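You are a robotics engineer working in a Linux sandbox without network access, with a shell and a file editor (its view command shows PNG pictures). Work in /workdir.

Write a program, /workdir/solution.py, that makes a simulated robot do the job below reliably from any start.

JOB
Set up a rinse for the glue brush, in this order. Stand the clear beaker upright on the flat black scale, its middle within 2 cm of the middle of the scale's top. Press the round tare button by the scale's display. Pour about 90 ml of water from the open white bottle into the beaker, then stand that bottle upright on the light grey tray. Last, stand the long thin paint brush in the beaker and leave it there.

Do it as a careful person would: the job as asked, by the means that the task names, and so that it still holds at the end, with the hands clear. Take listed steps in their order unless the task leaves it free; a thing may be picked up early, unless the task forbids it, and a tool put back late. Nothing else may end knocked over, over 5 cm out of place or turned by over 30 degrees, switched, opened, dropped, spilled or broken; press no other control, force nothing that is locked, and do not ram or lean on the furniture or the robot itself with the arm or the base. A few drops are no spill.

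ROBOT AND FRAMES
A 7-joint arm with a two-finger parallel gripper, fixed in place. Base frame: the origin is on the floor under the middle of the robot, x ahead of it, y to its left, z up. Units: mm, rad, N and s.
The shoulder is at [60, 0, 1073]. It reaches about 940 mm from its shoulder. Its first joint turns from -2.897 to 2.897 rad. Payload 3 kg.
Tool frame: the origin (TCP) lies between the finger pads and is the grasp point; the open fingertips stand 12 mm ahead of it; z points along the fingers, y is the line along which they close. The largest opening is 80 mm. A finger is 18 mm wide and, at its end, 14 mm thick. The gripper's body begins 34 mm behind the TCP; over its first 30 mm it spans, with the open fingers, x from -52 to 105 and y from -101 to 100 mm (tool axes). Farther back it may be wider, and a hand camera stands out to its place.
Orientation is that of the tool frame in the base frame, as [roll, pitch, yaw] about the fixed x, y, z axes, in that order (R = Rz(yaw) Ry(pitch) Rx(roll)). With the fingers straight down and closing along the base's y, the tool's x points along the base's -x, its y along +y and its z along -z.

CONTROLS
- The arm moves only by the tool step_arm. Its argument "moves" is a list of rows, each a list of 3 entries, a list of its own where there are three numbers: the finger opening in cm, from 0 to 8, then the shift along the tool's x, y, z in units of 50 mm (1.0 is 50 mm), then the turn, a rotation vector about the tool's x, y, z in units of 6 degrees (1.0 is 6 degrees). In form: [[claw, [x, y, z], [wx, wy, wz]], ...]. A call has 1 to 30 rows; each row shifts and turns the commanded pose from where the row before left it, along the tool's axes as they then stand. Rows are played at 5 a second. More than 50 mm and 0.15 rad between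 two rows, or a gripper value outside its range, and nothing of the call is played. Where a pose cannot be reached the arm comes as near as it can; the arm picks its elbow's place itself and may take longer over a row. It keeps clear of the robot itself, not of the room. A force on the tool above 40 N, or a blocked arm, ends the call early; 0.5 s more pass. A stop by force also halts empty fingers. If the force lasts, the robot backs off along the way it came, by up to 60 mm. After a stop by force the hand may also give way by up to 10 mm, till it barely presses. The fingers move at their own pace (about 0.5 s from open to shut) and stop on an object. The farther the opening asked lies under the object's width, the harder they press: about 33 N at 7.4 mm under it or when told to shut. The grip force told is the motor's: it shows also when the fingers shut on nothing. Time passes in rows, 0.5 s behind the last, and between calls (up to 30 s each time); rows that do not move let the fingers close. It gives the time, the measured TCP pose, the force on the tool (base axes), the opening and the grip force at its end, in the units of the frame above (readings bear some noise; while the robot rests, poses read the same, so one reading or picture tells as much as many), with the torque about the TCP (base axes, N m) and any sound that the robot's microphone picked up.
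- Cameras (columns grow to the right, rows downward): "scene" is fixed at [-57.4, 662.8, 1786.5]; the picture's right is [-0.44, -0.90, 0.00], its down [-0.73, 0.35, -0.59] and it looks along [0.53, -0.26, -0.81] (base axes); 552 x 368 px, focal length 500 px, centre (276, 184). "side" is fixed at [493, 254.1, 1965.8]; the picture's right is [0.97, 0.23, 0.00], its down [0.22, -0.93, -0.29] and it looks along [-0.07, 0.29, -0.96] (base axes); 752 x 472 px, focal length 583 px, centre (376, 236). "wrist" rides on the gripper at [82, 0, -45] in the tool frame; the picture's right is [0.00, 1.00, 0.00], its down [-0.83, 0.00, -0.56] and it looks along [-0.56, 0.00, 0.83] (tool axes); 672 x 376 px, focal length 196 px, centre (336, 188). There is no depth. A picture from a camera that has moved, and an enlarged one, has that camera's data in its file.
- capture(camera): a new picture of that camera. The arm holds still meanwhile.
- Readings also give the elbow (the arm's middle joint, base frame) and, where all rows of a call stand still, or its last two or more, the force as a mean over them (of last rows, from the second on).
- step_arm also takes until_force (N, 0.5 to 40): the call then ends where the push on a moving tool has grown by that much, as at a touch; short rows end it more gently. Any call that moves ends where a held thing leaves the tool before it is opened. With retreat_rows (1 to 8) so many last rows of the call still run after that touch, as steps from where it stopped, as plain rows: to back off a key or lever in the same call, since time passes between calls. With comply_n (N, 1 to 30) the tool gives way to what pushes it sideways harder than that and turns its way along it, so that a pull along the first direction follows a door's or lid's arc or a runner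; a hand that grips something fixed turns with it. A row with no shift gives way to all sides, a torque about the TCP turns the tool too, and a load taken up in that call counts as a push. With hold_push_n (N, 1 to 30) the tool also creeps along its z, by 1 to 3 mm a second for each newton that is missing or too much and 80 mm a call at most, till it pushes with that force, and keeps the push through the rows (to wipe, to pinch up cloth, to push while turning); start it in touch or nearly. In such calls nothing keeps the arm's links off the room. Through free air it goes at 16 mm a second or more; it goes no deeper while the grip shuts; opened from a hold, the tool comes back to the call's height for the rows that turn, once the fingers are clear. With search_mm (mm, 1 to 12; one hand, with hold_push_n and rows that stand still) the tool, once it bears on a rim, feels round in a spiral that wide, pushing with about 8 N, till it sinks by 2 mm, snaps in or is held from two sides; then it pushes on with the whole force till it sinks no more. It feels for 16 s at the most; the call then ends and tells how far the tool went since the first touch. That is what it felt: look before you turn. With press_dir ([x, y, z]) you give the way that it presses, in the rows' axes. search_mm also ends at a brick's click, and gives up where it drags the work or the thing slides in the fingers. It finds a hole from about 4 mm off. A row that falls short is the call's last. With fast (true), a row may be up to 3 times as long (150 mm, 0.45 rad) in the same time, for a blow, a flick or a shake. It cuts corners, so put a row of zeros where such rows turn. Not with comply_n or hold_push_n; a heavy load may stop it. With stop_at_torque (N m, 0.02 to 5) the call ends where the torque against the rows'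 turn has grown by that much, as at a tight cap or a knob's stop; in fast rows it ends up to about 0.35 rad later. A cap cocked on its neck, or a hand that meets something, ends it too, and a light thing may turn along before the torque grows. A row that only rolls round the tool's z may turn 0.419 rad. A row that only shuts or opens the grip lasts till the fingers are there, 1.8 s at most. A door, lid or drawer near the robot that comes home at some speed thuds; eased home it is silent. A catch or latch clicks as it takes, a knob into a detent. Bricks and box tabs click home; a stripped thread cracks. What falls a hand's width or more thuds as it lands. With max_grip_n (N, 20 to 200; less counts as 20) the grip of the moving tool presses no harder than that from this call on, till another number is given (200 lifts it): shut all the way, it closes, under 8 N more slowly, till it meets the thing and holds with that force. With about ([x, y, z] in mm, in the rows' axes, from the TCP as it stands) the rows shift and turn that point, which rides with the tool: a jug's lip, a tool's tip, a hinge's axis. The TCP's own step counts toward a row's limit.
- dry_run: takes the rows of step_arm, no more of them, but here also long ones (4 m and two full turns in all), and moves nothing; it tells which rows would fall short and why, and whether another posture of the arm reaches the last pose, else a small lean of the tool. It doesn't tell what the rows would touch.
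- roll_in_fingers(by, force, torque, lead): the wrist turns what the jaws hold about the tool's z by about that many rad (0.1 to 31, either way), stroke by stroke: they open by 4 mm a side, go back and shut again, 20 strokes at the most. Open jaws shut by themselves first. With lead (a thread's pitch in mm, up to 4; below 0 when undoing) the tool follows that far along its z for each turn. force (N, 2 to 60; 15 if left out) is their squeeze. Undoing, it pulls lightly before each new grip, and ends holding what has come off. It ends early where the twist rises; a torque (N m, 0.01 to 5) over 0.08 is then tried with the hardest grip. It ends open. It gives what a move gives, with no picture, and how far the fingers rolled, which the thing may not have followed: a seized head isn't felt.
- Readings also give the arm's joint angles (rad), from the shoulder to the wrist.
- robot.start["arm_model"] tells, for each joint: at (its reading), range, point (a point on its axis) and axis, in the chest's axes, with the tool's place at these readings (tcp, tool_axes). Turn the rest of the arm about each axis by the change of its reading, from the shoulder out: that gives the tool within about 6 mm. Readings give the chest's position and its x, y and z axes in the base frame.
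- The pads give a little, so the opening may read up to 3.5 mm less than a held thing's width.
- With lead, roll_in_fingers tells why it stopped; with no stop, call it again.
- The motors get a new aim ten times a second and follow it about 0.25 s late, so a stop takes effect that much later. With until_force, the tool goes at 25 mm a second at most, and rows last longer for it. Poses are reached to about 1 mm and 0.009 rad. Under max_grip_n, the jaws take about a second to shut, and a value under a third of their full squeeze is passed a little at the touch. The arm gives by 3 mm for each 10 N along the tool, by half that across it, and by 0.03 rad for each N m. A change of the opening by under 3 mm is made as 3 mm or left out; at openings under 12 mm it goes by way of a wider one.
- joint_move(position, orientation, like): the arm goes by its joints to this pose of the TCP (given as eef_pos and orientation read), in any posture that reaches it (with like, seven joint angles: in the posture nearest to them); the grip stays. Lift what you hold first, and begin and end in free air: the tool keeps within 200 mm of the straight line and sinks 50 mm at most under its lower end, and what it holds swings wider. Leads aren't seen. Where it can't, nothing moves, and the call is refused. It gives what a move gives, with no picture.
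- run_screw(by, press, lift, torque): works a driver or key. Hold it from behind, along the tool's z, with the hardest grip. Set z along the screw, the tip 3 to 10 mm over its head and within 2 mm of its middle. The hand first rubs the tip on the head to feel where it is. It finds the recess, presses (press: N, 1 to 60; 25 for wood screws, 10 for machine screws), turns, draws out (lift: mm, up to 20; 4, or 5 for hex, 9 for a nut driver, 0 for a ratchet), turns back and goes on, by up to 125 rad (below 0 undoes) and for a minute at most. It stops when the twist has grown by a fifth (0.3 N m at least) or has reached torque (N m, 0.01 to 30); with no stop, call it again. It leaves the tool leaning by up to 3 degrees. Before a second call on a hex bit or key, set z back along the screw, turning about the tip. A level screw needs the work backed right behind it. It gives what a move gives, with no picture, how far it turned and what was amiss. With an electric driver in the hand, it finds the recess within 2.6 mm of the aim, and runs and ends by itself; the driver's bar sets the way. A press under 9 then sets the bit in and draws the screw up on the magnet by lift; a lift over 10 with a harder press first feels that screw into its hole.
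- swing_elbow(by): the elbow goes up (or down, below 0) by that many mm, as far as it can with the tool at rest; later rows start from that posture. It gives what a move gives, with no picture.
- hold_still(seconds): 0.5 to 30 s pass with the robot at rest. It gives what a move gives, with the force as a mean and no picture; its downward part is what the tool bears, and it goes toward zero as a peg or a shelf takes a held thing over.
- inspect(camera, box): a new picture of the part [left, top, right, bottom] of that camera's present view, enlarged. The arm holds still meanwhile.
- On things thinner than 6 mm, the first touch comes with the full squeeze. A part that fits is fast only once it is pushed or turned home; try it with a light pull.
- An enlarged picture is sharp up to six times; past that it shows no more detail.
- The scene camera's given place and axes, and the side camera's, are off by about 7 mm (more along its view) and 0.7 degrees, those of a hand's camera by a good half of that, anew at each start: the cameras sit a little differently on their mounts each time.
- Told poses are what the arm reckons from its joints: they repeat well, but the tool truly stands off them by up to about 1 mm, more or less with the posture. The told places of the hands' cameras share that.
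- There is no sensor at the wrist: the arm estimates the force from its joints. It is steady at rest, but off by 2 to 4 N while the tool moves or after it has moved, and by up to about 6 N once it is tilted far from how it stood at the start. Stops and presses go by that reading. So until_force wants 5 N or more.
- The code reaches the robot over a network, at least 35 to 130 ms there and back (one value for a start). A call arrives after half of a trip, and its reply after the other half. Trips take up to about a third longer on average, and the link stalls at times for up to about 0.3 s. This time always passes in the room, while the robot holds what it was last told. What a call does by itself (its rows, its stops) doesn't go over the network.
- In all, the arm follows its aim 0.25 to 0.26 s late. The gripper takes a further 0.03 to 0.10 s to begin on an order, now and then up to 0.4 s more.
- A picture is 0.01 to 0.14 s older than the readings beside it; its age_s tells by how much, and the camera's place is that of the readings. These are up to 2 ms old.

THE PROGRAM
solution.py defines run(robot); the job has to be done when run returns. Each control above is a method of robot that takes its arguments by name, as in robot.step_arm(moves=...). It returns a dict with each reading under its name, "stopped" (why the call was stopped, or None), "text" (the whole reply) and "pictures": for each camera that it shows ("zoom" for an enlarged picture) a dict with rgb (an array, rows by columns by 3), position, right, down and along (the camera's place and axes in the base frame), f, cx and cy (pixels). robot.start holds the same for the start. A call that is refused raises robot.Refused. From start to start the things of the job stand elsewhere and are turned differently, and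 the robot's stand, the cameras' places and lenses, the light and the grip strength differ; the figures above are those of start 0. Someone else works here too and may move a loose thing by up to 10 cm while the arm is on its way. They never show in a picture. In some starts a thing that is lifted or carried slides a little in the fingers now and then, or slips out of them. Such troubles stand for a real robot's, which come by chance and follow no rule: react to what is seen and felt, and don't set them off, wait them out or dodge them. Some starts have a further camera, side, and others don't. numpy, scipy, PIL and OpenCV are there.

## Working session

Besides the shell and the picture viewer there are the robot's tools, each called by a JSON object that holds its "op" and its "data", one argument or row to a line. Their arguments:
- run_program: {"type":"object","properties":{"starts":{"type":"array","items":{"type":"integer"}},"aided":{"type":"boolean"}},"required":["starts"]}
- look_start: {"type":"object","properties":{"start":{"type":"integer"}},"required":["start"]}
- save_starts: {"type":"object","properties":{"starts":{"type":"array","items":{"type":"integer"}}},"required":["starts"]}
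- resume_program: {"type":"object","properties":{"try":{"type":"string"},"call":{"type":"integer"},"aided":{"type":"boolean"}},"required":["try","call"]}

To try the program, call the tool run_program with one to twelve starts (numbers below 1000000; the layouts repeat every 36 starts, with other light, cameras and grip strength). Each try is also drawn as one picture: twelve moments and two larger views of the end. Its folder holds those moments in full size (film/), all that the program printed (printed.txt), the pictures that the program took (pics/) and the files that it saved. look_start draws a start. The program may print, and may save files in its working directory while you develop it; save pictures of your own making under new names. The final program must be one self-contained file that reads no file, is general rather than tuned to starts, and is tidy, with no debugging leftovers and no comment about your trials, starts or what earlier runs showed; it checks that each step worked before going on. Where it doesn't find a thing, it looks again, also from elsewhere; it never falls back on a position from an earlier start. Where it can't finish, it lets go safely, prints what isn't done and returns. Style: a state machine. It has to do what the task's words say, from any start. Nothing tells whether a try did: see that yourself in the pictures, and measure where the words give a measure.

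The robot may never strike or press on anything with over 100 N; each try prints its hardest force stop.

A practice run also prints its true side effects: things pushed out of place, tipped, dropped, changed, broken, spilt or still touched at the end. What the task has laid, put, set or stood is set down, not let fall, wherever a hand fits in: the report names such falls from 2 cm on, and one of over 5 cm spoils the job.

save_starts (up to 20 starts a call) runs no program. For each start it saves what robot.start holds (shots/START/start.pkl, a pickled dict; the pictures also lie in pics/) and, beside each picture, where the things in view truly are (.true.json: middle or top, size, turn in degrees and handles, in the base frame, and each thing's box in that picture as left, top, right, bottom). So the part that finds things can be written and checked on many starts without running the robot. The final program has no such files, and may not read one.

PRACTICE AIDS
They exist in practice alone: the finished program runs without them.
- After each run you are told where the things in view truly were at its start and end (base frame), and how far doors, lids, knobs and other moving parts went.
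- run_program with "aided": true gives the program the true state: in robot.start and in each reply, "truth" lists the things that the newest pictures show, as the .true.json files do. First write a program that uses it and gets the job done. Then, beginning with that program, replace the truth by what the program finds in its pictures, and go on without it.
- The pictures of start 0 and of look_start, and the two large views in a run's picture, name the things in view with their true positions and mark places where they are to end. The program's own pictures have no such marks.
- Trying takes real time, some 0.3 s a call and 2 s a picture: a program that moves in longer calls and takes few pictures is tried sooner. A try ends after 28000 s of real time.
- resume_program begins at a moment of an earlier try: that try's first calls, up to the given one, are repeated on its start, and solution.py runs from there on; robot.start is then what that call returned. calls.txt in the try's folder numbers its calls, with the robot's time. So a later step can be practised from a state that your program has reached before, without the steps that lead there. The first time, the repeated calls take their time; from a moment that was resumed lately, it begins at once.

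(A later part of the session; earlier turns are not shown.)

```bash
cd /workdir; cat src/d_hand.py src/e4_eye.py src/f_ways.py
```

```text
# ------------------------------------------------------------------- moving

class Hand:
    """Moves the tool, and keeps the pose that it was last told to take."""

    def __init__(self, robot):
        self.robot = robot
        self.reading = robot.start
        self.aim = self.pose
        self.opening = OPEN

    @property
    def pose(self):
        pose = shift(self.reading["eef_pos"])
        pose[:3, :3] = Rotation.from_euler("xyz", self.reading["orientation"]).as_matrix()
        return pose

    @property
    def joints(self):
        return np.array(self.reading["joint angles"])

    @property
    def width(self):
        return self.reading["gripper_width"]

    def play(self, rows, aim, **options):
        """Plays the rows that lead to aim; tells whether the tool got there."""
        try:
            self.reading = self.robot.step_arm(moves=rows, **options)
        except self.robot.Refused as refusal:
            raise Trouble(f"the arm can't move so ({refusal})")
        arrived = (not self.reading["stopped"] and length(place_of(self.pose) - place_of(aim)) < 6
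                   and length(rotation_between(self.pose, aim)) < 0.05)
        self.aim = aim if arrived else self.pose
        return arrived

    def run(self, goals, mm, rad, **options):
        """Goes straight from goal to goal; tells whether it got to the last one."""
        poses = [self.aim]
        for goal in goals:
            poses += between(poses[-1], goal, mm, rad)
        rows = [[self.opening / 10, (place_of(inv(a) @ b) / 50).tolist(),
                 (rotation_between(a, b) / deg(6)).tolist()] for a, b in zip(poses, poses[1:])]
        return all(self.play(rows[i:i + 30], poses[min(i + 30, len(rows))], **options)
                   for i in range(0, len(rows), 30))

    def move(self, *goals, mm=35.0, rad=0.13):
        if not self.run(goals, mm, rad):
            raise Trouble(f"the arm stopped short ({self.reading['stopped']})")

    def feel(self, goal, force, mm=1.5):
        """Creeps towards the goal till it meets something; tells whether it did."""
        return not self.run([goal], mm, 0.05, until_force=force)

    def grip(self, opening):
        self.opening = opening
        self.play([[opening / 10, [0, 0, 0], [0, 0, 0]]] * 2, self.aim)

    def swing_to(self, pose, joints):
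        """Goes by the joints to the pose, in that posture; tells whether the arm found a way."""
        orientation = Rotation.from_matrix(pose[:3, :3]).as_euler("xyz")
        try:
            self.reading = self.robot.joint_move(position=place_of(pose).tolist(),
                                                 orientation=orientation.tolist(), like=joints.tolist())
        except self.robot.Refused:
            return False
        self.aim = self.pose
        return True

    def wait(self, seconds):
        self.reading = self.robot.hold_still(seconds=seconds)



class Eye:
    """Takes the pictures."""

    def __init__(self, robot, hand):
        self.robot, self.hand = robot, hand
        self.views = {camera: View.of(picture) for camera, picture in robot.start["pictures"].items()}
        self.cameras = sorted(self.views)
        self.mount = inv(hand.pose) @ self.views["wrist"].pose
        self.correction = np.eye(4)

    def snap(self):
        """A view from the hand, with the camera's pose as it is told."""
        picture = self.robot.capture(camera="wrist")["pictures"]["wrist"]
        return View.of(picture, hand_screens(self.hand.pose, self.hand.width))

    def look(self):
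        return self.snap().corrected(self.correction)

    def enlarge(self, camera, point, reach):
        """An enlarged view of what lies within reach of the point, or None if that is out of the picture."""
        view = self.views[camera]
        if camera == "wrist":
            view = replace(view, pose=self.hand.pose @ self.mount)
        size, spot = np.array(view.rgb.shape[1::-1]), as_pairs(view.pixels(point))
        if (spot < 0).any() or (spot > size).any():
            return None
        half = size / 2 * np.clip(2 * reach * view.focal / length(point - place_of(view.pose)) / size[1], 1 / 6, 0.7)
        middle = np.clip(spot, half, size - half)
        box = np.r_[middle - half, middle + half].astype(int).tolist()
        zoom = View.of(self.robot.inspect(camera=camera, box=box)["pictures"]["zoom"])
        return zoom.corrected(self.correction) if camera == "wrist" else zoom

    def grams(self, scale):
        """What the display shows to the first camera that can read it, or None."""
        for camera in self.cameras:
            view = self.enlarge(camera, apply(scale, [DISPLAY_MIDDLE])[0], 55)
            grams = view and read_display(view, scale)
            if grams is not None:
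                self.cameras.sort(key=lambda other: other != camera)
                return grams
        return None


# ---------------------------------------------------------- ways to do each step

TRAVEL_Z = 1210.0
STAND_OFF = 110.0
HEADINGS = turns(360, 10)
CARRY_HEIGHTS = BENCH_Z + np.array([38.0, 70.0, 105.0, 180.0])

POUR_TILTS = deg([0, 25, 50, 65, 80, 100])
LIP_HEIGHTS = [93, 88, 58, 32, 20, 21]      # over the beaker's rim, at these tilts
LIP_SHORT = [80, 45, 12, 7, 6, 4]           # of the beaker's middle; the stream arcs forward
BRUSH_LEANS = deg([18, 25])                 # going in, and as it is let go


def aloft(planner, poses):
    """The poses, brought to where the arm can swing freely."""
    offset = (place_of(poses) - planner.arm.shoulder) * [1, 1, 0]
    high = poses.copy()
    high[..., :3, 3] = planner.arm.shoulder + unit(offset) * np.clip(length(offset), 400, 580)[..., None]
    high[..., 2, 3] = np.maximum(TRAVEL_Z, poses[..., 2, 3])
    return high


def carrying(name):
    return Leg(WIDTHS[name], name, carried=True)


def facing(place, tool):
    """The pose of a round thing, turned about its axis so that its x lies on the hand camera's side."""
    across = (inv(place) @ tool)[..., :2, 1]
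    return place @ turn(Z, np.arctan2(across[..., 0], -across[..., 1]))


def beaker_grasps(beaker):
    """Grasps round the beaker under its rim, with the drawback of each; if it is lying, a little over its axis."""
    lying = tilt_of(beaker) > 1
    if lying:
        headings, tilts = grid([0.0, np.pi], deg([-32, -42, -52, 58, 68]))
    else:
        headings, tilts = grid(HEADINGS, deg([0, 15, -15, 30, -30, 42, -42]))
    depths = np.minimum(34 / np.cos(tilts) - 29 * np.tan(abs(tilts)) - 6, 20)
    return raised(beaker @ slide(Z, BEAKER_HEIGHT - depths) @ hand_axes(headings, tilts), 5 * lying), abs(tilts)


def bottle_grasps(bottle):
    """Slanting grasps under the shoulder, from which the hand camera looks into the mouth."""
    return backed(bottle @ slide(Z, 83) @ hand_axes(HEADINGS, deg(60)), 3.5), 0 * HEADINGS


def brush_grasps(brush):
    """Grasps across the handle, best with the fingers slanting towards the bristles and the camera over them."""
    back, headings, tilts = grid([14.0, 38.0, 62.0, 80.0, 96.0], [0, np.pi], deg([55, 38, 25, 5, -20, -40]))
    heights = 1 + 12 * np.cos(tilts) + 9 * abs(np.sin(tilts))
    grasps = brush @ slide(X, -back) @ slide(Z, heights) @ hand_axes(headings, tilts)
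    return grasps, back / 30 + headings / 2 + 2 * abs(tilts * np.cos(headings) - deg(25))


def tare_presses(scale):
    """Poses in which the lowest part of the shut fingertips just touches the tare button."""
    headings, tilts = grid(HEADINGS[::2], deg([0, 25, -25]))
    button = shift(apply(scale, [TARE_BUTTON])[0])
    return backed(button @ hand_axes(headings, tilts) @ slide(X, 8 * np.sign(tilts)), 12), 4 * abs(tilts)


def reach_for(planner, joints, grasps, drawbacks, leg):
    """Routes from aloft, by way of a stand-off behind or above, to the grasps that leave room for the hand."""
    roomy = planner.gap(grasps, moved_balls(grasps, HAND_BALLS), leg) > 1
    if not roomy.any():
        raise Trouble(f"there is no room for the hand at the {leg.target}")
    grasps, drawbacks = grasps[roomy], drawbacks[roomy]
    routes, which = planner.from_anywhere(aloft(planner, backed(grasps, STAND_OFF)), joints)
    routes, above = routes.fork([0, 1])
    which = np.repeat(which, 2)
    near = raised(backed(grasps[which], STAND_OFF * (1 - above)), STAND_OFF * above)
    routes = routes.charged(drawbacks[which] + 0.3 * above).to(near, Leg(leg.opening)).to(grasps[which], leg)
    place = planner.places[leg.target]
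    if leg.target in ROUND:
        place = facing(place, routes.last)
    return replace(routes, grips=inv(routes.last) @ place)


def take_off(routes, heights, leg):
    """The routes, led up to these heights, where the carried thing is then turned right side up."""
    routes = routes.charged((heights - CARRY_HEIGHTS[0]) / 25).lift(heights, leg)
    place, pivot = routes.places[:, -1], shift(place_of(routes.last))
    upright = pivot @ spin(unit(np.cross(place[:, :3, 2], Z)) * tilt_of(place)[:, None]) @ inv(pivot) @ place
    return routes.carry([raised(upright, heights - upright[:, 2, 3])], leg)


def set_on(routes, name, spots):
    """Routes that carry the thing, as low as they can, to one of the spots, set it down there and draw back."""
    leg = carrying(name)
    headings = [0.0] if name == "brush" else HEADINGS[::2]
    routes, which, headings, heights = routes.fork(np.arange(len(spots)), headings, CARRY_HEIGHTS)
    places = spots[which] @ turn(Z, headings)
    routes = take_off(routes, heights, leg).carry([raised(places, heights - places[:, 2, 3])], leg)
    routes = routes.carry([places], leg.touching("top", *FLAT))
    return routes.to(backed(routes.last, STAND_OFF), Leg(OPENINGS[name], name, touches=("top", *FLAT)))


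def pour_poses(beaker, heading, tilt):
    """The poses of the bottle, tilted towards heading with its lip over the beaker."""
    short, height = np.interp(tilt, POUR_TILTS, LIP_SHORT), np.interp(tilt, POUR_TILTS, LIP_HEIGHTS)
    lip = shift(place_of(beaker)) @ turn(Z, heading) @ slide(X, -short) @ slide(Z, BEAKER_HEIGHT + height)
    return lip @ turn(Y, tilt) @ shift([-NECK_RADIUS, 0, -BOTTLE_HEIGHT])


def pour_from(routes, scale, beaker):
    """Routes that carry the bottle to the beaker and can tilt it there, best with the display in the camera's view."""
    leg = carrying("bottle")
    routes, headings, heights = routes.fork(HEADINGS, CARRY_HEIGHTS[:3])
    poses = [pour_poses(beaker, headings, tilt) for tilt in POUR_TILTS]
    routes = routes.charged(np.interp(np.sin(headings - yaw_of(scale)), [0.1, 0.5, 1], [4, 0.3, 0]))
    routes = take_off(routes, heights, leg).carry([raised(poses[0], heights - CARRY_HEIGHTS[0]), poses[0]], leg)
    tilted = routes.carry(poses[1:], leg.touching("beaker"))
    return replace(routes, gap=tilted.gap, effort=tilted.effort)


def brush_poses(beaker, heading, lean, drawn):
    """The brush's poses across the beaker's middle, bristles down and towards heading, drawn out by so much."""
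    floor = 3.5
    middle = (BEAKER_HEIGHT + floor) / 2
    return (shift(place_of(beaker) + middle * Z) @ turn(Z, heading) @ turn(Y, np.pi / 2 - lean)
            @ slide(X, (middle - floor - 2) / np.cos(lean) - BRUSH_HALF - drawn) @ slide(Z, -BRUSH_AXIS))


def lean_in(routes, beaker):
    """Routes that bring the brush level over the beaker, turn it down, dip it in, lean it and draw back."""
    leg = carrying("brush")
    routes, headings, heights = routes.fork(HEADINGS, CARRY_HEIGHTS[[1, 3]])
    over = shift(place_of(beaker)) @ turn(Z, headings) @ shift([-50, 0, BEAKER_HEIGHT + 65])
    over = raised(over, np.maximum(heights - over[:, 2, 3], 0))
    routes = take_off(routes, heights, leg).carry([over, brush_poses(beaker, headings, BRUSH_LEANS[0], 115)], leg)
    inside = [brush_poses(beaker, headings, lean, 0) for lean in BRUSH_LEANS]
    routes = routes.carry(inside, leg.touching("top", "beaker", "scale"))
    return routes.to(backed(routes.last, STAND_OFF), Leg(OPENINGS["brush"], "brush", touches=("beaker",)))


def plan_pick(planner, joints, name, grasps, errand):
    """The best route to a grasp of the thing from which its errand can be done."""
    place = planner.places[name]
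    leg = Leg(OPENINGS[name], name, touches=("top", *FLAT) if place[2, 3] > BENCH_Z + 2 else ("top",))
    routes = reach_for(planner, joints, *grasps(place), leg).best(144)
    plans = []
    for start in range(0, len(routes), 24):
        errands = errand(routes[start:start + 24])
        if np.isfinite(errands.cost).any():
            plans.append(errands.best())
            if plans[-1].gap[0] > 12:
                break
    if not plans:
        raise Trouble(f"there is no clear way to take the {name}")
    return min(plans, key=lambda plan: plan.cost[0])
```

```bash
cd /workdir; cat src/g1_things.py src/g2_worker.py
```

```text
# ------------------------------------------------- knowing where things are

TOPS = {"bench": 0.0, "scale": SCALE_TOP, "tray": TRAY_FLOOR}
RESTS_ON = {"bench": ["bench"], "scale": ["bench"], "tray": ["bench"],
            "bottle": ["bench", "tray"], "beaker": ["bench", "scale"], "brush": ["bench"]}


class Moved(Trouble):
    """A thing isn't where it was."""

    def __init__(self, name):
        super().__init__(f"the {name} isn't where it was")
        self.name = name


class Things:
    """The places of the things that aren't in the hand."""

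    def __init__(self):
        self.places = {}
        self.dropped = set()    # these may lie on anything
        self.alarms = Counter()

    def top_of(self, support):
        return shift(place_of(self.places[support]) + TOPS[support] * Z)

    def stands_on(self, name, support):
        if name not in self.places or support not in self.places:
            return False
        offset = place_of(self.places[name]) - place_of(self.top_of(support))
        return abs(offset[2]) < 2 and length(offset) < 15

    def is_tilted(self, name):
        return name in self.places and tilt_of(self.places[name]) > 0.7

    def on_bench(self, poses, margin):
        """Whether each of the poses is that far in from the bench's edges."""
        x, y, _ = place_of(inv(self.places["bench"]) @ poses).T
        return (x < BENCH_END - margin) & (y > BENCH_FRONT + margin)

    def possible(self, name, support, poses):
        """Whether the thing can be in each of the poses: on that support, and not inside another thing."""
        if name == "bench" or "bench" not in self.places:
            return np.ones(len(poses), bool)
        middles, allowed = moved_balls(poses, np.zeros((1, 4))), self.on_bench(poses, 0)
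        for other in self.places.keys() - {name} & {*TOPS, "bottle" if name == "beaker" else "bench"}:
            inside = gap_to_solids(middles, {other: self.places[other]}) <= 0
            allowed &= inside if other == support != "bench" else ~inside
        return allowed

    def unexplained(self, name, view):
        """The view without the edges of the other things."""
        return replace(view, claimed=tuple(posed(pose, outline_in(view, SHAPES[other], pose))
                                           for other, pose in self.places.items() if other != name))

    def best_match(self, name, views, centre, reach):
        """The place within reach of the centre where the thing matches best, and the score."""
        views = [self.unexplained(name, view) for view in views]
        found = [NO_MATCH]
        for support in TOPS if name in self.dropped else RESTS_ON[name]:
            if support == "bench":
                middle, span = np.r_[centre[:2], BENCH_Z], reach
            elif support in self.places and length(place_of(self.top_of(support)) - centre) < reach + 100:
                middle, span = place_of(self.top_of(support)), 110
            else:
                continue
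            allowed = partial(self.possible, name, support)
            found.append(search(SHAPES[name], views, middle, span, allowed))
            if name == "beaker" and name in self.dropped:
                pose, score = search(SHAPES["fallen beaker"], views, middle, span, allowed)
                found.append((pose @ ON_ITS_SIDE, score))
        if name == "brush" and name in self.dropped and "beaker" in self.places:
            found.append(self.leaning_brush(views))
        return max(found, key=score_of)

    def own_match(self, name, views):
        """The best match of the thing at the place that it had, and the score."""
        place = self.places[name]
        if not self.is_tilted(name):
            return fit(SHAPES[name], place, views)
        if name == "beaker":
            pose, score = fit(SHAPES["fallen beaker"], place @ inv(ON_ITS_SIDE), views)
            return pose @ ON_ITS_SIDE, score
        return self.leaning_brush(views)

    def leaning_brush(self, views):
        """The best match of the brush as it leans in the beaker, any way round, and the score."""
        shape = SHAPES["brush"]
        poses = brush_poses(self.places["beaker"], *grid(turns(360, 3), deg(np.arange(24, 39, 1.5))), 0)
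        scores = np.concatenate([scores_of(shape, batch, views) for batch in np.split(poses, 24)])
        return max((fit(shape, pose, views) for pose in poses[np.argsort(-scores)[:5]]), key=score_of)

    def find(self, name, views, centre, reach):
        """Finds a thing whose place isn't known; tells whether it did."""
        place, score = self.best_match(name, views, centre, reach)
        if score > SHAPES[name].needed:
            self.places[name] = place
        return name in self.places

    def locate(self, name, views):
        """Finds the thing where it was or, if it clearly matches better there, nearby; tells whether it did."""
        shape, was = SHAPES[name], self.places[name]
        place, score = self.own_match(name, views)
        if score < 1.6 * shape.needed:
            rival, rival_score = self.best_match(name, views, place_of(was), 130)
            if rival_score > max(shape.needed, 1.6 * score):
                place, score = rival, rival_score
        if score > shape.needed and differ(shape, place, was, 4):
            self.places[name] = place
        return score > shape.needed / 2

    def confirm(self, name, view, is_target):
        """Makes sure that the view doesn't show the thing elsewhere; a target close by must show where it was.

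        A thing that keeps raising alarms is one that single views misjudge, and is left to the sense of touch.
        """
        shape, was = SHAPES[name], self.places[name]
        if self.alarms[name] >= 3 or not in_sight(shape, was, view):
            return
        closely = is_target and length(place_of(was) - place_of(view.pose)) < 330
        place, score = self.own_match(name, [view])
        if score < (1.6 if closely else 0.7) * shape.needed:
            rival, rival_score = self.best_match(name, [view], place_of(was), 115)
            if rival_score > max(shape.needed, 2 * score) and length(place_of(rival) - place_of(was)) < 120:
                place, score = rival, rival_score
        slack = (7 if name in ROUND else 14) if closely else 30
        if differ(shape, place, was, slack) or (closely and score < shape.needed / 2):
            self.alarms[name] += 1
            raise Moved(name)

    def free_spots(self, name, near):
        """The nearest places on the bare bench with room for the thing."""
        points = level_grid(place_of(near), 9, 45, BENCH_Z).reshape(-1, 3)
        spots = shift(points[np.argsort(length(points - place_of(near)))]) @ turn(Z, yaw_of(near))
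        roomy = gap_to_solids(moved_balls(spots, BALLS[name]), self.places) > 20
        return spots[roomy & self.on_bench(spots, 60)][:8]


# ---------------------------------------------------------- handling things

class Worker:
    """Takes, carries and sets down things, with an eye on them all the way."""

    def __init__(self, robot):
        self.hand = Hand(robot)
        self.eye = Eye(robot, self.hand)
        self.things = Things()
        self.places = self.things.places
        self.planner = Planner(Arm(robot.start), self.places)
        self.hold = None

    @property
    def held_place(self):
        return self.hand.aim @ self.hold.grip

    def here(self):
        return self.planner.from_here(self.hand.joints, self.hand.aim, self.hold.grip if self.hold else np.eye(4))

    def bearing(self, point):
        return np.arctan2(*(point - self.planner.arm.shoulder)[1::-1])

    def bench_point(self, bearing, distance):
        return np.r_[self.planner.arm.shoulder[:2] + distance * as_pairs(np.exp(1j * bearing)), BENCH_Z]

    def look_down(self, point, heading, tilt):
        """A view, as it is told, from high over the point; none if the arm can't get there."""
        self.rise()
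        goal = aloft(self.planner, shift(point) @ hand_axes(self.bearing(point) + np.pi + heading, tilt))
        try:
            route = self.planner.from_anywhere(goal[None], self.hand.joints)[0].best()
            self.swing(goal, route.first[0])
        except Trouble:
            return []
        self.hand.grip(OPEN)
        return [self.eye.snap()]

    def look_round(self, point):
        """Looks at the point from several sides, for lost things and at those near it; tells which don't show."""
        views = [view.corrected(self.eye.correction) for heading, tilt in ((70, 15), (0, 5), (-70, 15))
                 for view in self.look_down(point, deg(heading), deg(tilt))]
        if not views:
            raise Trouble("the hand can't get a view from above")
        missing = set()
        for name in RESTS_ON:
            if name not in self.places:
                found = self.things.find(name, views, point, 250)
            else:
                near = name != "bench" and length((place_of(self.places[name]) - point)[:2]) < 220
                found = not near or self.things.locate(name, views)
            if not found:
                missing.add(name)
        return missing

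    def check_hold(self):
        """Makes sure that the thing is still held, and how; gives the view past it."""
        view = self.eye.look()
        if not self.hold.is_firm(self.hand.width):
            raise Trouble(f"the {self.hold.name} has slipped")
        if self.hold.name == "bottle":
            self.hold.follow_mouth(view, self.hand.pose)
        return view.behind(apply(self.held_place, SHAPES[self.hold.name].hull))

    def watch(self, *targets):
        """Takes a look, and makes sure of all that it shows."""
        view = self.check_hold() if self.hold else self.eye.look()
        for name in [name for name in self.places if name != "bench"]:
            self.things.confirm(name, view, name in targets)

    def rise(self):
        """Takes the empty hand back or up, and on to where it can swing freely."""
        if self.hand.aim[2, 3] < TRAVEL_Z - 10:
            leg = Leg(self.hand.opening)
            routes, back, up = self.here().fork([0.0, 60.0], [0.0, 40.0, 90.0])
            routes = routes.to(raised(backed(routes.last, back), up), leg.touching("top", *SOLIDS))
            routes = routes.to(aloft(self.planner, routes.last), leg)
            poses = routes.poses[np.lexsort((-routes.gap, np.isinf(routes.effort), routes.cost))[0]]
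            if not self.hand.run(poses[1:], 35, 0.13):
                if self.hand.reading["stopped"]:
                    raise Trouble("the hand met something on its way up")
                self.swing(aloft(self.planner, self.hand.aim), self.hand.joints)

    def swing(self, pose, joints, splits=2):
        """Goes by the joints to the pose, in that posture; where the arm finds no way, by way of half way there."""
        if self.hand.swing_to(pose, joints):
            return
        if not splits:
            raise Trouble("the arm finds no way there")
        half = (self.hand.joints + joints) / 2
        self.swing(raised(self.planner.arm.forward(half[None])[0][0], 20), half, splits - 1)
        self.swing(pose, joints, splits - 1)

    def go_near(self, route, opening, *targets):
        """Goes to the route's stand-off by the targets."""
        self.swing(route.poses[0, 0], route.first[0])
        self.hand.grip(opening)
        self.watch(*targets)
        self.hand.move(route.poses[0, 1])
        self.watch(*targets)

    def take(self, name, grasps, errand):
        """Grips the thing in a way that lets the errand be done with it."""
        self.rise()
        route = plan_pick(self.planner, self.hand.joints, name, grasps, errand)
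        stand_off, grasp = route.poses[0, 1:3]
        relative = inv(self.places[name]) @ grasp
        if name == "brush":
            relative = raised(relative, -min(self.places[name][2, 3] - BENCH_Z, 9))
        self.go_near(route, OPENINGS[name], name)
        for share in (0.45, 0.0):
            goal = shift(share * (place_of(stand_off) - place_of(grasp))) @ self.places[name] @ relative
            if self.hand.feel(goal, 12, mm=5):
                if name != "brush" or share or length(place_of(goal) - place_of(self.hand.aim)) > 15:
                    raise Trouble(f"the hand met something on its way to the {name}")
            self.watch(name)
        self.hand.grip(SHUT)
        if abs(self.hand.width - WIDTHS[name]) > min(4.5, 0.6 * WIDTHS[name]):
            self.hand.grip(OPENINGS[name])
            raise Moved(name)
        place, tool = self.places.pop(name), self.hand.pose
        grip = inv(tool) @ (facing(place, tool) if name in ROUND else place)
        grip[1, 3] = 0      # the fingers have centred it
        self.hold = Hold(name, grip, self.hand.width)
        self.things.dropped.discard(name)

    def carry(self, places, look):
        """Carries the held thing through these poses in short stretches, with a look after each."""
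        for place in places:
            arrived = not differ(SHAPES[self.hold.name], self.held_place, place, 2)
            while not arrived:
                steps = between(self.hand.aim, place @ inv(self.hold.grip), 15, 0.08)
                self.hand.move(*steps[:3])
                look()
                arrived = len(steps) <= 3

    def set_down(self, spots, look):
        """Carries the held thing over one of the spots, feels it down there and lets go."""
        name = self.hold.name
        *way, place, _ = set_on(self.here(), name, spots).best().places[0, 1:]
        self.carry([*way, raised(place, min(35, way[-1][2, 3] - place[2, 3]))], look)
        if not self.hand.feel(raised(place, -12) @ inv(self.hold.grip), 6):
            raise Trouble(f"the {name} met nothing to stand on")
        self.let_go(place if name == "brush" else shift(place_of(place)))

    def stand(self, support):
        """Stands the held thing on the middle of the support."""
        name = self.hold.name
        self.set_down(self.things.top_of(support)[None], partial(self.watch, support))
        if not self.things.locate(name, [self.eye.look()]):
            raise Moved(name)

    def let_go(self, place):
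        """Opens the fingers, which leaves the thing in this place, and draws back."""
        name, self.hold = self.hold.name, None
        self.places[name] = place
        self.hand.grip(OPENINGS[name])
        if not self.hand.run([backed(self.hand.aim, STAND_OFF)], 20, 0.13) and self.hand.reading["stopped"]:
            raise Trouble(f"the hand met something as it left the {name}")

    def put_aside(self):
        """Sets the held thing on a free spot of the bench."""
        spots = self.things.free_spots(self.hold.name, self.held_place)
        if not len(spots):
            raise Trouble("there is no free spot")
        self.set_down(spots, self.check_hold)

    def release(self):
        """Lowers whatever is left between the fingers till it rests, and lets go; its place is then unknown."""
        name, place = self.hold.name, self.held_place
        self.hand.wait(1.0)
        if self.hand.width > 2:
            self.hand.feel(raised(self.hand.aim, BENCH_Z - lowest(moved_balls(place, BALLS[name])) - 5), 7, mm=2)
        else:
            self.hand.run([raised(self.hand.aim, 40)], 20, 0.13)
        self.things.dropped.add(name)
        try:
            self.let_go(place)
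        finally:
            del self.places[name]
```

```bash
cd /workdir; cat src/g3_job.py; cat dev/probe.py; cat dev/sum.sh
```

```text
# ------------------------------------------------------------------- the job

# Looks over the bench: bearing from the middle of things, heading from inward and tilt, all in degrees.
SURVEY_ROUNDS = [[(-22, 0, 15), (0, 80, 38), (22, -20, -8)], [(10, -80, 30), (0, 0, 10), (-15, 70, 5)],
                 [(35, 0, 20), (-35, -40, 20), (0, 130, 25)], [(60, 0, 15), (-60, 0, 15), (15, 40, 20)]]
DRY_TILT, FIRST_TILT, LAST_TILT = 50.0, 60.0, 110.0     # degrees: no water runs at the first, the others bound the pour


class Job(Worker):
    """The state machine. Each state is a method that checks its own work and returns the next state."""

    def __init__(self, robot):
        super().__init__(robot)
        self.tared = self.poured = False
        self.grams = 0.0            # of water in the beaker
        self.first_tilt = FIRST_TILT
        self.doubted = None         # the thing that the last trouble was about

    def run(self):
        state, visits = self.survey, Counter()
        while state:
            visits[state] += 1
            if visits[state] > (20 if state == self.recover else 8):
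                return self.give_up()
            try:
                state = state()
            except Trouble as trouble:
                print(f"{state.__name__}: {trouble}")
                self.doubted = getattr(trouble, "name", None)
                state = self.recover

    def next_step(self):
        """The state that carries on from how things stand."""
        if not self.things.stands_on("beaker", "scale"):
            return self.take_beaker
        if not self.tared:
            return self.tare
        if not (self.poured and self.things.stands_on("bottle", "tray")):
            return self.take_bottle
        return self.check if self.things.is_tilted("brush") else self.take_brush

    # ---- states

    def survey(self):
        """Looks over the bench, calibrates the hand camera on the way, and finds all things."""
        scene = self.eye.views["scene"].pose
        middle = self.bearing(place_of(scene) + scene[:3, 2] * (BENCH_Z - scene[2, 3]) / scene[2, 2])
        told = []
        for number, looks in enumerate(SURVEY_ROUNDS):
            for aside, heading, tilt in looks:
                told += self.look_down(self.bench_point(middle + deg(aside), 570), deg(heading), deg(tilt))
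            if len(told) < 2:
                continue
            centre = self.bench_point(middle, 600)
            self.eye.correction = calibrate(told, centre)
            views = [view.corrected(self.eye.correction) for view in told]
            self.places.clear()
            for name in RESTS_ON if number else ["bench", "scale"]:
                self.things.find(name, views, centre, 500)
            if len(self.places) == len(RESTS_ON):
                return self.next_step()
            if self.places:
                middle = np.mean([self.bearing(place_of(place)) for place in self.places.values()])
        raise Trouble("not found: " + ", ".join(name for name in RESTS_ON if name not in self.places))

    def take_beaker(self):
        self.take("beaker", beaker_grasps, lambda routes: set_on(routes, "beaker", self.things.top_of("scale")[None]))
        self.tared = self.tared and self.grams > 0
        return self.place_beaker

    def place_beaker(self):
        self.stand("scale")
        return self.next_step()

    def tare(self):
        self.rise()
        scale = self.places["scale"]
        route = reach_for(self.planner, self.hand.joints, *tare_presses(scale), Leg(SHUT, "scale")).best()
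        stand_off, press = route.poses[0, 1:]
        self.go_near(route, SHUT, "scale", "beaker")
        for goal in (shift(0.45 * (place_of(stand_off) - place_of(press))) @ press, raised(press, 10)):
            if self.hand.feel(goal, 12, mm=5):
                raise Trouble("the hand met something on its way to the tare button")
            self.watch("scale", "beaker")
        self.hand.feel(raised(press, -7), 7)
        self.hand.move(raised(press, 30), stand_off)
        grams = self.eye.grams(scale)
        if grams is None:
            self.look_down(place_of(scale), 0, deg(15))
            grams = self.eye.grams(scale)
        if grams is None or grams > 0.5:
            raise Trouble(f"the display shows {grams} after the tare")
        self.tared = True
        return self.next_step()

    def take_bottle(self):
        def errand(routes):
            if not self.poured:
                routes = pour_from(routes, self.places["scale"], self.places["beaker"])
                routes = routes[np.argsort(routes.cost)[:8]]
            return set_on(routes, "bottle", self.things.top_of("tray")[None])

        self.take("bottle", bottle_grasps, errand)
        return self.place_bottle if self.poured else self.pour

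    def pour(self):
        """Brings the bottle to the beaker, pours, and weighs once more with the bottle tipped back."""
        way = pour_from(self.here(), self.places["scale"], self.places["beaker"]).best().places[0, 1:]
        watch = partial(self.watch, "scale", "beaker")
        self.carry(way, watch)
        heading = yaw_of(way[-1])
        try:
            for tilt in (25, DRY_TILT, FIRST_TILT):
                self.tip(heading, tilt)
                watch()
            self.trickle(heading)
            self.tip(heading, DRY_TILT)
            self.hand.wait(1.0)
            self.grams = self.weigh(heading)
        finally:
            if self.hand.width > 5:
                self.tip(heading, 0)
        if self.grams < WANTED_GRAMS - 7:
            raise Trouble(f"there are only {self.grams} g in the beaker")
        print(f"poured {self.grams} g")
        self.poured = True
        return self.place_bottle

    def place_bottle(self):
        self.stand("tray")
        return self.next_step()

    def take_brush(self):
        self.take("brush", brush_grasps, lambda routes: lean_in(routes, self.places["beaker"]))
        return self.place_brush

    def place_brush(self):
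        """Turns the brush down over the beaker, dips it in to the floor and leans it on the rim."""
        way = lean_in(self.here(), self.places["beaker"]).best().places[0, 1:4]
        self.carry(way, partial(self.watch, "beaker"))
        poses = partial(brush_poses, self.places["beaker"], yaw_of(way[-1]))
        self.carry([poses(BRUSH_LEANS[0], drawn) for drawn in (115, 45)], self.check_hold)
        for lean in BRUSH_LEANS:
            if self.hand.feel(poses(lean, 0) @ inv(self.hold.grip), 7, mm=3):
                break
        self.things.dropped.add("brush")
        self.let_go(poses(BRUSH_LEANS[-1], 0))
        return self.check

    def check(self):
        """Looks at the finished work from above."""
        for names in (["bottle"], ["beaker", "brush"]):
            missing = self.look_round(place_of(self.places[names[0]])).intersection(names)
            if missing:
                raise Moved(min(missing))
        if self.next_step() != self.check:
            return self.next_step()
        print("all done")
        return None

    def recover(self):
        """Empties the hand, and looks again where things are."""
        spots = [self.places[self.doubted]] if self.doubted in self.places else []
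        if self.hold:
            name, spot = self.hold.name, self.held_place
            if self.hold.is_firm(self.hand.width):
                self.put_aside()
            else:
                self.release()
            spots.append(self.places.get(name, spot))
        if not self.places.keys() >= TOPS.keys():
            return self.survey
        for spot in spots or [self.places["scale"]]:
            missing = self.look_round(place_of(spot))
            if self.doubted in missing or missing - self.places.keys():
                self.things.dropped |= missing - TOPS.keys()
                return self.survey
        return self.next_step()

    def give_up(self):
        """Tells what is left, lets go and gets clear."""
        steps = {"the beaker on the scale": self.things.stands_on("beaker", "scale"), "the tare": self.tared,
                 "the water": self.poured, "the bottle on the tray": self.things.stands_on("bottle", "tray"),
                 "the brush in the beaker": self.things.is_tilted("brush")}
        print("not done: " + (", ".join(step for step, done in steps.items() if not done) or "the last check"))
        for way_out in (self.put_aside, self.release):
            with suppress(Trouble):
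                if self.hold:
                    way_out()
        with suppress(Trouble):
            self.rise()

    # ---- pouring

    @property
    def tilt(self):
        return np.degrees(tilt_of(self.held_place))

    def tip(self, heading, tilt):
        """Brings the bottle to this tilt, in degrees, with its lip over the beaker."""
        tilts = np.linspace(self.tilt, tilt, 2 + int(abs(tilt - self.tilt) / 4.5))[1:]
        self.hand.move(*pour_poses(self.places["beaker"], heading, deg(tilts)) @ inv(self.hold.grip), mm=15)

    def trickle(self, heading):
        """Tilts the bottle little by little, and ever less as the display nears the amount."""
        tilt = self.first_tilt
        while self.grams < WANTED_GRAMS - 2 and tilt < LAST_TILT:
            if self.hold.has_slid:
                raise Trouble("the bottle has slid in the fingers")
            tilt += np.clip((WANTED_GRAMS - self.grams) / 32, 0.3, 2 if self.grams > 1 else 2.5)
            self.tip(heading, tilt)
            if self.grams < WANTED_GRAMS - 8:
                self.hand.wait(0.5)
            self.check_hold()
            tilt = self.tilt
            self.first_tilt = max(self.first_tilt, tilt - 8)
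            self.grams = max(self.grams, self.weigh(heading))

    def weigh(self, heading):
        """The grams in the beaker; where the display is hidden, the bottle is tipped back for a look."""
        for tilt in (None, *[tilt for tilt in (65, DRY_TILT, 25, 0) if tilt < self.tilt - 5]):
            if tilt is not None:
                self.tip(heading, tilt)
            grams = self.eye.grams(self.places["scale"])
            if grams is not None:
                return grams
        raise Moved("scale")


def run(robot):
    Job(robot).run()


# ---- development probes
import pickle, time, traceback
NM={'beaker':'beaker','scale':'bench scale','bottle':'rinse water bottle','tray':'parts tray','brush':'small paint brush'}
np.set_printoptions(precision=1, suppress=True, linewidth=200)
CEN={'beaker':37.5,'bottle':74,'brush':5}
class Spy:
    def __init__(s,robot): s.r=robot;s.start=robot.start;s.Refused=robot.Refused;s.T={};s.pics=[];s.calls=[];s.f=open('log.txt','w');s.t=0;s.n=0;s.job=None;s.last={};s.rel=None;s.see(robot.start)
    def log(s,*a): print(f'[{s.n} {s.t:.0f}s]',*a,file=s.f,flush=True)
    def held(s): return s.job.hold.name if s.job and s.job.hold else None
    def see(s,r):
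        for t in r.get('truth') or []:
            for k,n in NM.items():
                if t['name']==n:
                    o=s.T.get(k)
                    if o and s.job and k!=s.held() and length(np.subtract(o['centre'],t['centre']))>3 and s.last.get(k)!='held': s.log('TRUTH MOVED',k,o['centre'],o['yaw'],'->',t['centre'],t['yaw'],'tilt',t['tilt'])
                    s.T[k]=t;s.last[k]='held' if s.held()==k else ''
                    if s.held()==k and 'eef_pos' in r:
                        P=shift(r['eef_pos']);P[:3,:3]=Rotation.from_euler('xyz',r['orientation']).as_matrix()
                        rel=apply(inv(P),[t['centre']])[0]
                        if s.rel is None or s.rel[0] is not s.job.hold: s.rel=(s.job.hold,rel,rel)
                        elif length(rel-s.rel[2])>2.2: s.log('TRUE SLIDE',k,rel-s.rel[2],'total',rel-s.rel[1],'tilt',t['tilt'],'z',t['centre'][2],'w',r['gripper_width']);s.rel=(s.rel[0],s.rel[1],rel)
    def __getattr__(s,name):
        def call(**k):
            r=getattr(s.r,name)(**k);s.n+=1;s.t=r.get('t',s.t);s.see(r)
            s.calls.append(dict(n=s.n,name=name,t=s.t,state=s.state,held=s.held(),T=dict(s.T),**{q:r.get(q) for q in('eef_pos','orientation','contact_force','gripper_width','stopped','joint angles','text')}))
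            if r.get('stopped'): s.log('STOP',name,r['stopped'][:110],r['eef_pos'],r['contact_force'],r['gripper_width'])
            for l in r['text'].splitlines():
                if l.startswith('heard'): s.log(l)
            for c,p in (r.get('pictures') or {}).items():
                j=s.job;s.pics.append(dict(n=s.n,cam=k.get('camera'),kind=c,pic=dict(p,rgb=cv2.imencode('.png',p['rgb'])[1]) if c!='zoom' else dict(p,rgb=cv2.imencode('.jpg',p['rgb'])[1]),tool=j.hand.pose,width=j.hand.width,T=dict(s.T),state=s.state,held=s.held(),grip=j.hold.grip.copy() if j.hold else None,places=dict(j.places),corr=j.eye.correction))
            return r
        return call
def run(robot):
    global print
    spy=Spy(robot);spy.state='';job=Job(spy);spy.job=job;t0=time.process_time()
    import builtins
    def print(*a,**k):
        if 'file' in k: return builtins.print(*a,**k)
        builtins.print(*a);spy.log('PRINT',*a)
    def err(k):
        if k not in spy.T or k not in job.places: return ''
        t=spy.T[k];d=(np.degrees(yaw_of(job.places[k]))-t['yaw']+90)%180-90
        return f"{k} {apply(job.places[k],[[0,0,CEN.get(k,0)]])[0,:2]-t['centre'][:2]}"+('' if k in('beaker','bottle') else f' {d:.1f}')
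    def wrap(name):
        f=getattr(Job,name)
        def g(self,*a):
            spy.state=name;spy.log('STATE',name,f'cpu {time.process_time()-t0:.0f}');r=f(self,*a)
            if name in('survey','recover','check'): spy.log('  errs',*[err(k) for k in NM],'corr',place_of(self.eye.correction))
            return r
        g.__name__=name;setattr(Job,name,g)
    for n in 'survey take_beaker place_beaker tare take_bottle pour place_bottle take_brush place_brush check recover give_up'.split(): wrap(n)
    notes=[]
    def note(cls,fn,tag):
        F=getattr(cls,fn)
        def g(self,name,*a):
            r=F(self,name,*a);notes.append(f"{tag.format(name)}{r[1]:.2f}");return r
        setattr(cls,fn,g)
    note(Things,'own_match',' {} ');note(Things,'best_match','/')
    def logged(cls,fn,extra):
        F=getattr(cls,fn)
        def g(self,*a):
            notes.clear()
            try: return F(self,*a)
            finally: spy.log('  '+fn,''.join(notes),*extra(*a))
        setattr(cls,fn,g)
    logged(Worker,'watch',lambda *names:['|',*[err(k) for k in names]])
    logged(Things,'find',lambda name,*a:[name])
    L=Things.locate
    def locate(self,name,views):
        if len(views)==1: return L(self,name,views)
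        notes.clear();r=L(self,name,views);spy.log('  locate',''.join(notes),r);return r
    Things.locate=locate
    H=Hold.follow_mouth
    def follow(self,view,tool):
        g0=self.grip;H(self,view,tool)
        if self.grip is not g0:
            p=tool@self.grip;t=spy.T.get(self.name);ax=p[:3,0 if self.name=='brush' else 2]
            tl=np.degrees(np.arccos(np.clip(ax[2],-1,1)));tl=abs(tl-90) if self.name=='brush' else tl
            spy.log('  FOLLOWED',place_of(inv(g0))-place_of(inv(self.grip)),f"{np.degrees(length(rotation_between(g0,self.grip))):.1f}deg",f"err {apply(p,[[0,0,CEN[self.name]]])[0]-t['centre']} tilt {tl:.1f}/{t['tilt']}" if t else '')
    Hold.follow_mouth=follow
    G=Eye.grams
    def grams(self,sc):
        r=G(self,sc);spy.log('  grams',r,self.cameras[0],f"{job.tilt:.1f}" if job.hold else '');return r
    Eye.grams=grams
    SABOTAGE(job,spy)
    try: job.run()
    except Exception: spy.log(traceback.format_exc());raise
    finally: spy.log('END',f'cpu {time.process_time()-t0:.0f}');pickle.dump(spy.pics,open('out.pkl','wb'));pickle.dump(spy.calls,open('calls.pkl','wb'))
def SABOTAGE(job,spy): pass
for d in runs/$1_start*; do echo "== $d $(tail -1 $d/log.txt)"; grep -E "SLIDE|MOVED|FOLLOWED|Error|heard" $d/log.txt | cut -c1-140 | head -${2:-6}; done
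```

```bash
cd /workdir; sed -n '/STATE take_bottle/,$p' runs/022_start19/log.txt | head -40 | cut -c1-200; echo ------; sed -n '/STATE take_brush/,$p' runs/022_start24/log.txt | cut -c1-200 | head -90; cat dev/t17.py; cat dev/sh2.py
```

```text
[65 103s] STATE take_bottle cpu 33
[69 111s]   watch  scale 0.69 bottle 0.68 brush 0.33 beaker 0.49 | bottle [ 1.3 -0.3]
[71 113s]   watch  scale 0.64 bottle 0.50 | bottle [ 1.3 -0.3]
[73 116s]   watch  scale 0.60 bottle 0.41 | bottle [ 1.3 -0.3]
[75 119s]   watch  bottle 0.23/0.23 | bottle [ 1.3 -0.3]
[76 121s] STATE pour cpu 37
[78 122s]   watch  scale 0.59 | scale [ 1.8 -1.3] -0.4 beaker [ 0.8 -0.3]
[79 123s] TRUE SLIDE bottle [-12.9   1.4  -0.1] total [-12.9   1.4  -0.1] tilt 7 z 976.0 w 41.5
[79 123s] STOP step_arm stopped in row 1: the held thing left the tool; the commanded pose is now the measured one [364.1, 190.2, 1026.4] [-3.6, 3.1, 2.9] 41.5
[79 123s] PRINT pour: the arm stopped short (stopped in row 1: the held thing left the tool; the commanded pose is now the measured one)
[79 123s] STATE recover cpu 37
[81 126s] TRUE SLIDE bottle [-3.  -0.4 -0.3] total [-15.9   1.   -0.4] tilt 5 z 975.0 w 38.8
[81 126s] STOP step_arm stopped in row 3: the force on the tool changed by as much as was asked; the commanded pose now lies on the ro [364.0, 190.5, 1027.9] [-4.9, 1.8, 6.0] 38.8
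[93 140s]   find /0.62 bottle
[93 140s]   locate  brush 0.37 True
[93 140s]   errs beaker [ 0.8 -0.3] scale [ 1.8 -1.3] -0.4 bottle [ 1.  -0.3] tray [ 1.3 -0.3] -0.3 brush [ 0.5 -0.3] -0.1 corr [2.2 1.7 3. ]
[93 140s] STATE take_bottle cpu 38
[96 148s]   watch  tray 0.51 brush 0.33 beaker 0.47 bottle 0.49 | bottle [ 1.  -0.3]
[98 150s]   watch  scale 0.60 tray 0.53 brush 0.28 bottle 0.34 | bottle [ 1.  -0.3]
[100 154s]   watch  tray 0.51 brush 0.29 bottle 0.25/0.25 | bottle [ 1.  -0.3]
[102 156s]   watch  tray 0.51 brush 0.28 bottle 0.16/0.08 | bottle [ 1.  -0.3]
[103 158s] STATE pour cpu 42
[105 159s]   watch  tray 0.52 brush 0.33 | scale [ 1.8 -1.3] -0.4 beaker [ 0.8 -0.3]
[107 160s]   watch  tray 0.53 brush 0.29 | scale [ 1.8 -1.3] -0.4 beaker [ 0.8 -0.3]
[109 162s]   watch  scale 0.53 tray 0.53 brush 0.26 beaker 0.23/0.22 | scale [ 1.8 -1.3] -0.4 beaker [ 0.8 -0.3]
[111 164s]   watch  scale 0.60 tray 0.52 brush 0.26 beaker 0.33 | scale [ 1.8 -1.3] -0.4 beaker [ 0.8 -0.3]
[113 165s]   watch  scale 0.58 tray 0.53 brush 0.25 beaker 0.32/0.32 | scale [ 1.8 -1.3] -0.4 beaker [ 0.8 -0.3]
[115 166s]   watch  tray 0.51 brush 0.26 beaker 0.36 | scale [ 1.8 -1.3] -0.4 beaker [ 0.8 -0.3]
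[117 168s]   watch  tray 0.50 brush 0.20 beaker 0.34 | scale [ 1.8 -1.3] -0.4 beaker [ 0.8 -0.3]
[119 169s]   watch  tray 0.48 beaker 0.29/0.29 | scale [ 1.8 -1.3] -0.4 beaker [ 0.8 -0.3]
[121 172s]   watch  scale 0.56 beaker 0.51 | scale [ 1.8 -1.3] -0.4 beaker [ 0.8 -0.3]
[122 174s] TRUE SLIDE bottle [ 1.6 -1.4 -0.9] total [ 1.6 -1.4 -0.9] tilt 50 z 1013.0 w 58.3
[123 174s]   watch  scale 0.55 beaker 0.42 | scale [ 1.8 -1.3] -0.4 beaker [ 0.8 -0.3]
[125 175s]   watch  scale 0.56 beaker 0.42 | scale [ 1.8 -1.3] -0.4 beaker [ 0.8 -0.3]
[129 177s]   grams 0.0 scene 62.5
[133 179s]   grams 0.0 scene 65.0
[137 181s]   grams 0.0 scene 67.5
[141 183s]   grams 0.0 scene 70.0
[145 185s]   grams 0.0 scene 72.5
[149 187s]   grams 0.0 scene 75.0
------
[210 224s] STATE take_brush cpu 47
[214 233s]   watch  tray 0.32 brush 0.34 bottle 0.45 | brush [-0.9  2. ] -0.0
[216 235s]   watch  tray 0.26 brush 0.31 | brush [-0.9  2. ] -0.0
[218 238s]   watch  brush 0.30 | brush [-0.9  2. ] -0.0
[220 241s]   watch  brush 0.23/0.23 | brush [-0.9  2. ] -0.0
[221 242s] STATE place_brush cpu 49
[223 244s]   watch  | beaker [ 0.9 -1. ]
[225 245s]   watch  | beaker [ 0.9 -1. ]
[226 246s] TRUE SLIDE brush [-84.9   0.9  96.3] total [-84.9   0.9  96.3] tilt 3 z 907.0 w 0.0
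[226 246s] STOP step_arm stopped in row 3: the held thing left the tool; the commanded pose is now the measured one [20.0, 654.8, 1040.6] [1.4, -0.7, -1.9] 0.0
[226 246s] PRINT place_brush: the arm stopped short (stopped in row 3: the held thing left the tool; the commanded pose is now the measured one)
[226 246s] STATE recover cpu 50
[228 249s] TRUE SLIDE brush [-17.8   0.8  37.7] total [-102.7    1.7  134. ] tilt 0 z 905.0 w 0.0
[237 263s] PRINT recover: the hand can't get a view from above
[237 263s] STATE recover cpu 50
[246 274s]   locate  scale 0.70 True
[246 274s]   locate  beaker 0.44 True
[246 274s]   find /0.07 brush
[246 274s]   errs beaker [ 0.9 -1. ] scale [0.9 0. ] 0.3 bottle [ 5.4 -1.5] tray [0.6 0.5] -0.9  corr [0.8 1.9 2.2]
[246 274s] STATE survey cpu 53
[255 287s]   find /0.46 bench
[255 287s]   find /0.60 scale
[264 305s]   find /0.46 bench
[264 305s]   find /0.62 scale
[264 305s]   find /0.28 tray
[264 305s]   find /0.26 bottle
[264 305s]   find /0.35 beaker
[264 305s]   find /0.25 brush
[264 305s]   errs beaker [-0.3  0.1] scale [0.7 0.4] 0.4 bottle [ 3.2 -4.1] tray [ 0.7 -0.1] -0.9 brush [0.2 0.4] 0.7 corr [0.7 1.5 2.9]
[264 305s] STATE take_brush cpu 85
[267 337s]   watch  tray 0.31 bottle 0.44 brush 0.31 | brush [0.2 0.4] 0.7
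[269 339s]   watch  tray 0.26 brush 0.32 | brush [0.2 0.4] 0.7
[271 342s]   watch  brush 0.33 | brush [0.2 0.4] 0.7
[273 345s]   watch  brush 0.26 | brush [0.2 0.4] 0.7
[274 346s] STATE place_brush cpu 87
[276 347s]   watch  | beaker [-0.3  0.1]
[278 349s]   watch  tray 0.25 | beaker [-0.3  0.1]
[280 350s]   watch  tray 0.27 | beaker [-0.3  0.1]
[282 351s]   watch  tray 0.31 | beaker [-0.3  0.1]
[284 352s]   watch  tray 0.34 bottle 0.26 | beaker [-0.3  0.1]
[286 353s]   watch  tray 0.22 | beaker [-0.3  0.1]
[288 355s]   watch  tray 0.26 | beaker [-0.3  0.1]
[290 356s]   watch  tray 0.21 bottle 0.30 | beaker [-0.3  0.1]
[292 357s]   watch  tray 0.27 bottle 0.18 | beaker [-0.3  0.1]
[294 359s]   watch  scale 0.54 tray 0.28 bottle 0.26 | beaker [-0.3  0.1]
[296 360s]   watch  scale 0.58 tray 0.30 bottle 0.22 | beaker [-0.3  0.1]
[298 361s]   watch  scale 0.59 tray 0.27 bottle 0.17 beaker 0.34 | beaker [-0.3  0.1]
[300 363s]   watch  scale 0.64 tray 0.29 bottle 0.18 beaker 0.40 | beaker [-0.3  0.1]
[302 364s]   watch  scale 0.61 tray 0.32 bottle 0.30 beaker 0.37 | beaker [-0.3  0.1]
[304 365s]   watch  scale 0.62 tray 0.33 bottle 0.38 beaker 0.31/0.30 | beaker [-0.3  0.1]
[306 367s]   watch  scale 0.66 tray 0.33 beaker 0.24/0.24 | beaker [-0.3  0.1]
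[308 368s]   watch  scale 0.66 tray 0.36 beaker 0.40 | beaker [-0.3  0.1]
[310 370s]   watch  scale 0.69 beaker 0.35 | beaker [-0.3  0.1]
[327 382s] TRUTH MOVED beaker [615.0, 367.0, 956.0] 122.0 -> [616.0, 364.0, 956.0] 121.0 tilt 0
[328 384s] STOP step_arm stopped in row 4: the force on the tool changed by as much as was asked; the commanded pose now lies on the ro [607.3, 392.2, 1048.5] [1.7, 1.5, 1.8] 5.9
[330 387s] STATE check cpu 90
[340 401s]   locate  tray 0.29/0.36 True
[340 401s]   locate  bottle 0.30/0.32 True
[349 414s]   locate  scale 0.69 True
[349 414s]   locate  beaker 0.44 True
[349 414s]   locate  brush 0.01/0.26 True
[349 414s]   errs beaker [-1.3  3.1] scale [0.7 0.4] 0.4 bottle [ 3.2 -4.1] tray [ 0.7 -0.1] -0.9 brush [-0.3  6.5] 2.4 corr [0.7 1.5 2.9]
[349 414s] STATE take_brush cpu 94
[349 414s] PRINT take_brush: there is no clear way to take the brush
[349 414s] STATE recover cpu 94
[358 428s]   locate  scale 0.69 True
[358 428s]   locate  beaker 0.44 True
[358 428s]   locate  brush 0.27 True
[358 428s]   errs beaker [-1.3  3.1] scale [0.7 0.4] 0.4 bottle [ 3.2 -4.1] tray [ 0.7 -0.1] -0.9 brush [-0.3  6.5] 2.4 corr [0.7 1.5 2.9]
[358 428s] STATE take_brush cpu 95
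[358 428s] PRINT take_brush: there is no clear way to take the brush
[358 428s] STATE recover cpu 96
[367 441s]   locate  scale 0.70 True
[367 441s]   locate  beaker 0.45 True
[367 441s]   locate  brush 0.27 True
[367 441s]   errs beaker [-1.3  3.1] scale [0.7 0.4] 0.4 bottle [ 3.2 -4.1] tray [ 0.7 -0.1] -0.9 brush [-0.3  6.5] 2.4 corr [0.7 1.5 2.9]
[367 441s] STATE take_brush cpu 96
[367 441s] PRINT take_brush: there is no clear way to take the brush
[367 441s] STATE recover cpu 96
[376 453s]   locate  scale 0.70 True
[376 453s]   locate  beaker 0.45 True
[376 453s]   locate  brush 0.27 True
[376 453s]   errs beaker [-1.3  3.1] scale [0.7 0.4] 0.4 bottle [ 3.2 -4.1] tray [ 0.7 -0.1] -0.9 brush [-0.3  6.5] 2.4 corr [0.7 1.5 2.9]
[376 453s] STATE take_brush cpu 97
[376 453s] PRINT take_brush: there is no clear way to take the brush
[376 453s] STATE recover cpu 97
[385 465s]   locate  scale 0.69 True
[385 465s]   locate  beaker 0.44 True
[385 465s]   locate  brush 0.26 True
[385 465s]   errs beaker [-1.3  3.1] scale [0.7 0.4] 0.4 bottle [ 3.2 -4.1] tray [ 0.7 -0.1] -0.9 brush [-0.3  6.5] 2.4 corr [0.7 1.5 2.9]
exec(open('dev/t4.py').read().split("if __name__")[0])
p=pickle.load(open('runs/020_start13/out.pkl','rb'))[-1];P=p['places'];st=start(13);pl=Planner(Arm(st),P);q=np.array(st['joint angles'])
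print({k:(place_of(v),round(np.degrees(yaw_of(v)))) for k,v in P.items()})
leg=Leg(40,'brush',touches=('top',*FLAT));g,d=brush_grasps(P['brush']);gap=pl.gap(g,moved_balls(g,HAND_BALLS),leg)
print(gap.reshape(5,2,6)[4])
r=reach_for(pl,q,g,d,leg);print(len(r),np.isfinite(r.effort).sum(),(r.gap>1).sum(),np.isfinite(r.cost).sum())
r=r.best(24);e=lean_in(r,P['beaker']);print(np.isfinite(e.effort).sum(),e.gap.max())
l=take_off(r,np.full(len(r),970.),carrying('brush'));print(l.gap,l.effort)
"""sh2.py run:n ..."""
exec(open('dev/show.py').read().split("if __name__")[0])
ims=[];C={}
for a in sys.argv[1:]:
    r,n=a.split(':');P=C.setdefault(r,None) or load(r);C[r]=P;p=min(P,key=lambda q:abs(q['n']-int(n.rstrip('r'))));v=view(p)
    th=[(k,T,(0,255,0)) for k,T in p['places'].items() if k not in(p['held'],'bench')] if p['kind']=='wrist' else []
    if p['held'] and p['kind']=='wrist': th.append((p['held'],p['tool']@p['grip'],(255,0,0)))
    im=draw(v,[] if n.endswith('r') else th,672/v.rgb.shape[1]);cv2.putText(im,f"{r}:{p['n']}",(5,20),0,.6,(255,255,0),2);ims.append(im)
sheet(ims,min(2,len(ims)))
```

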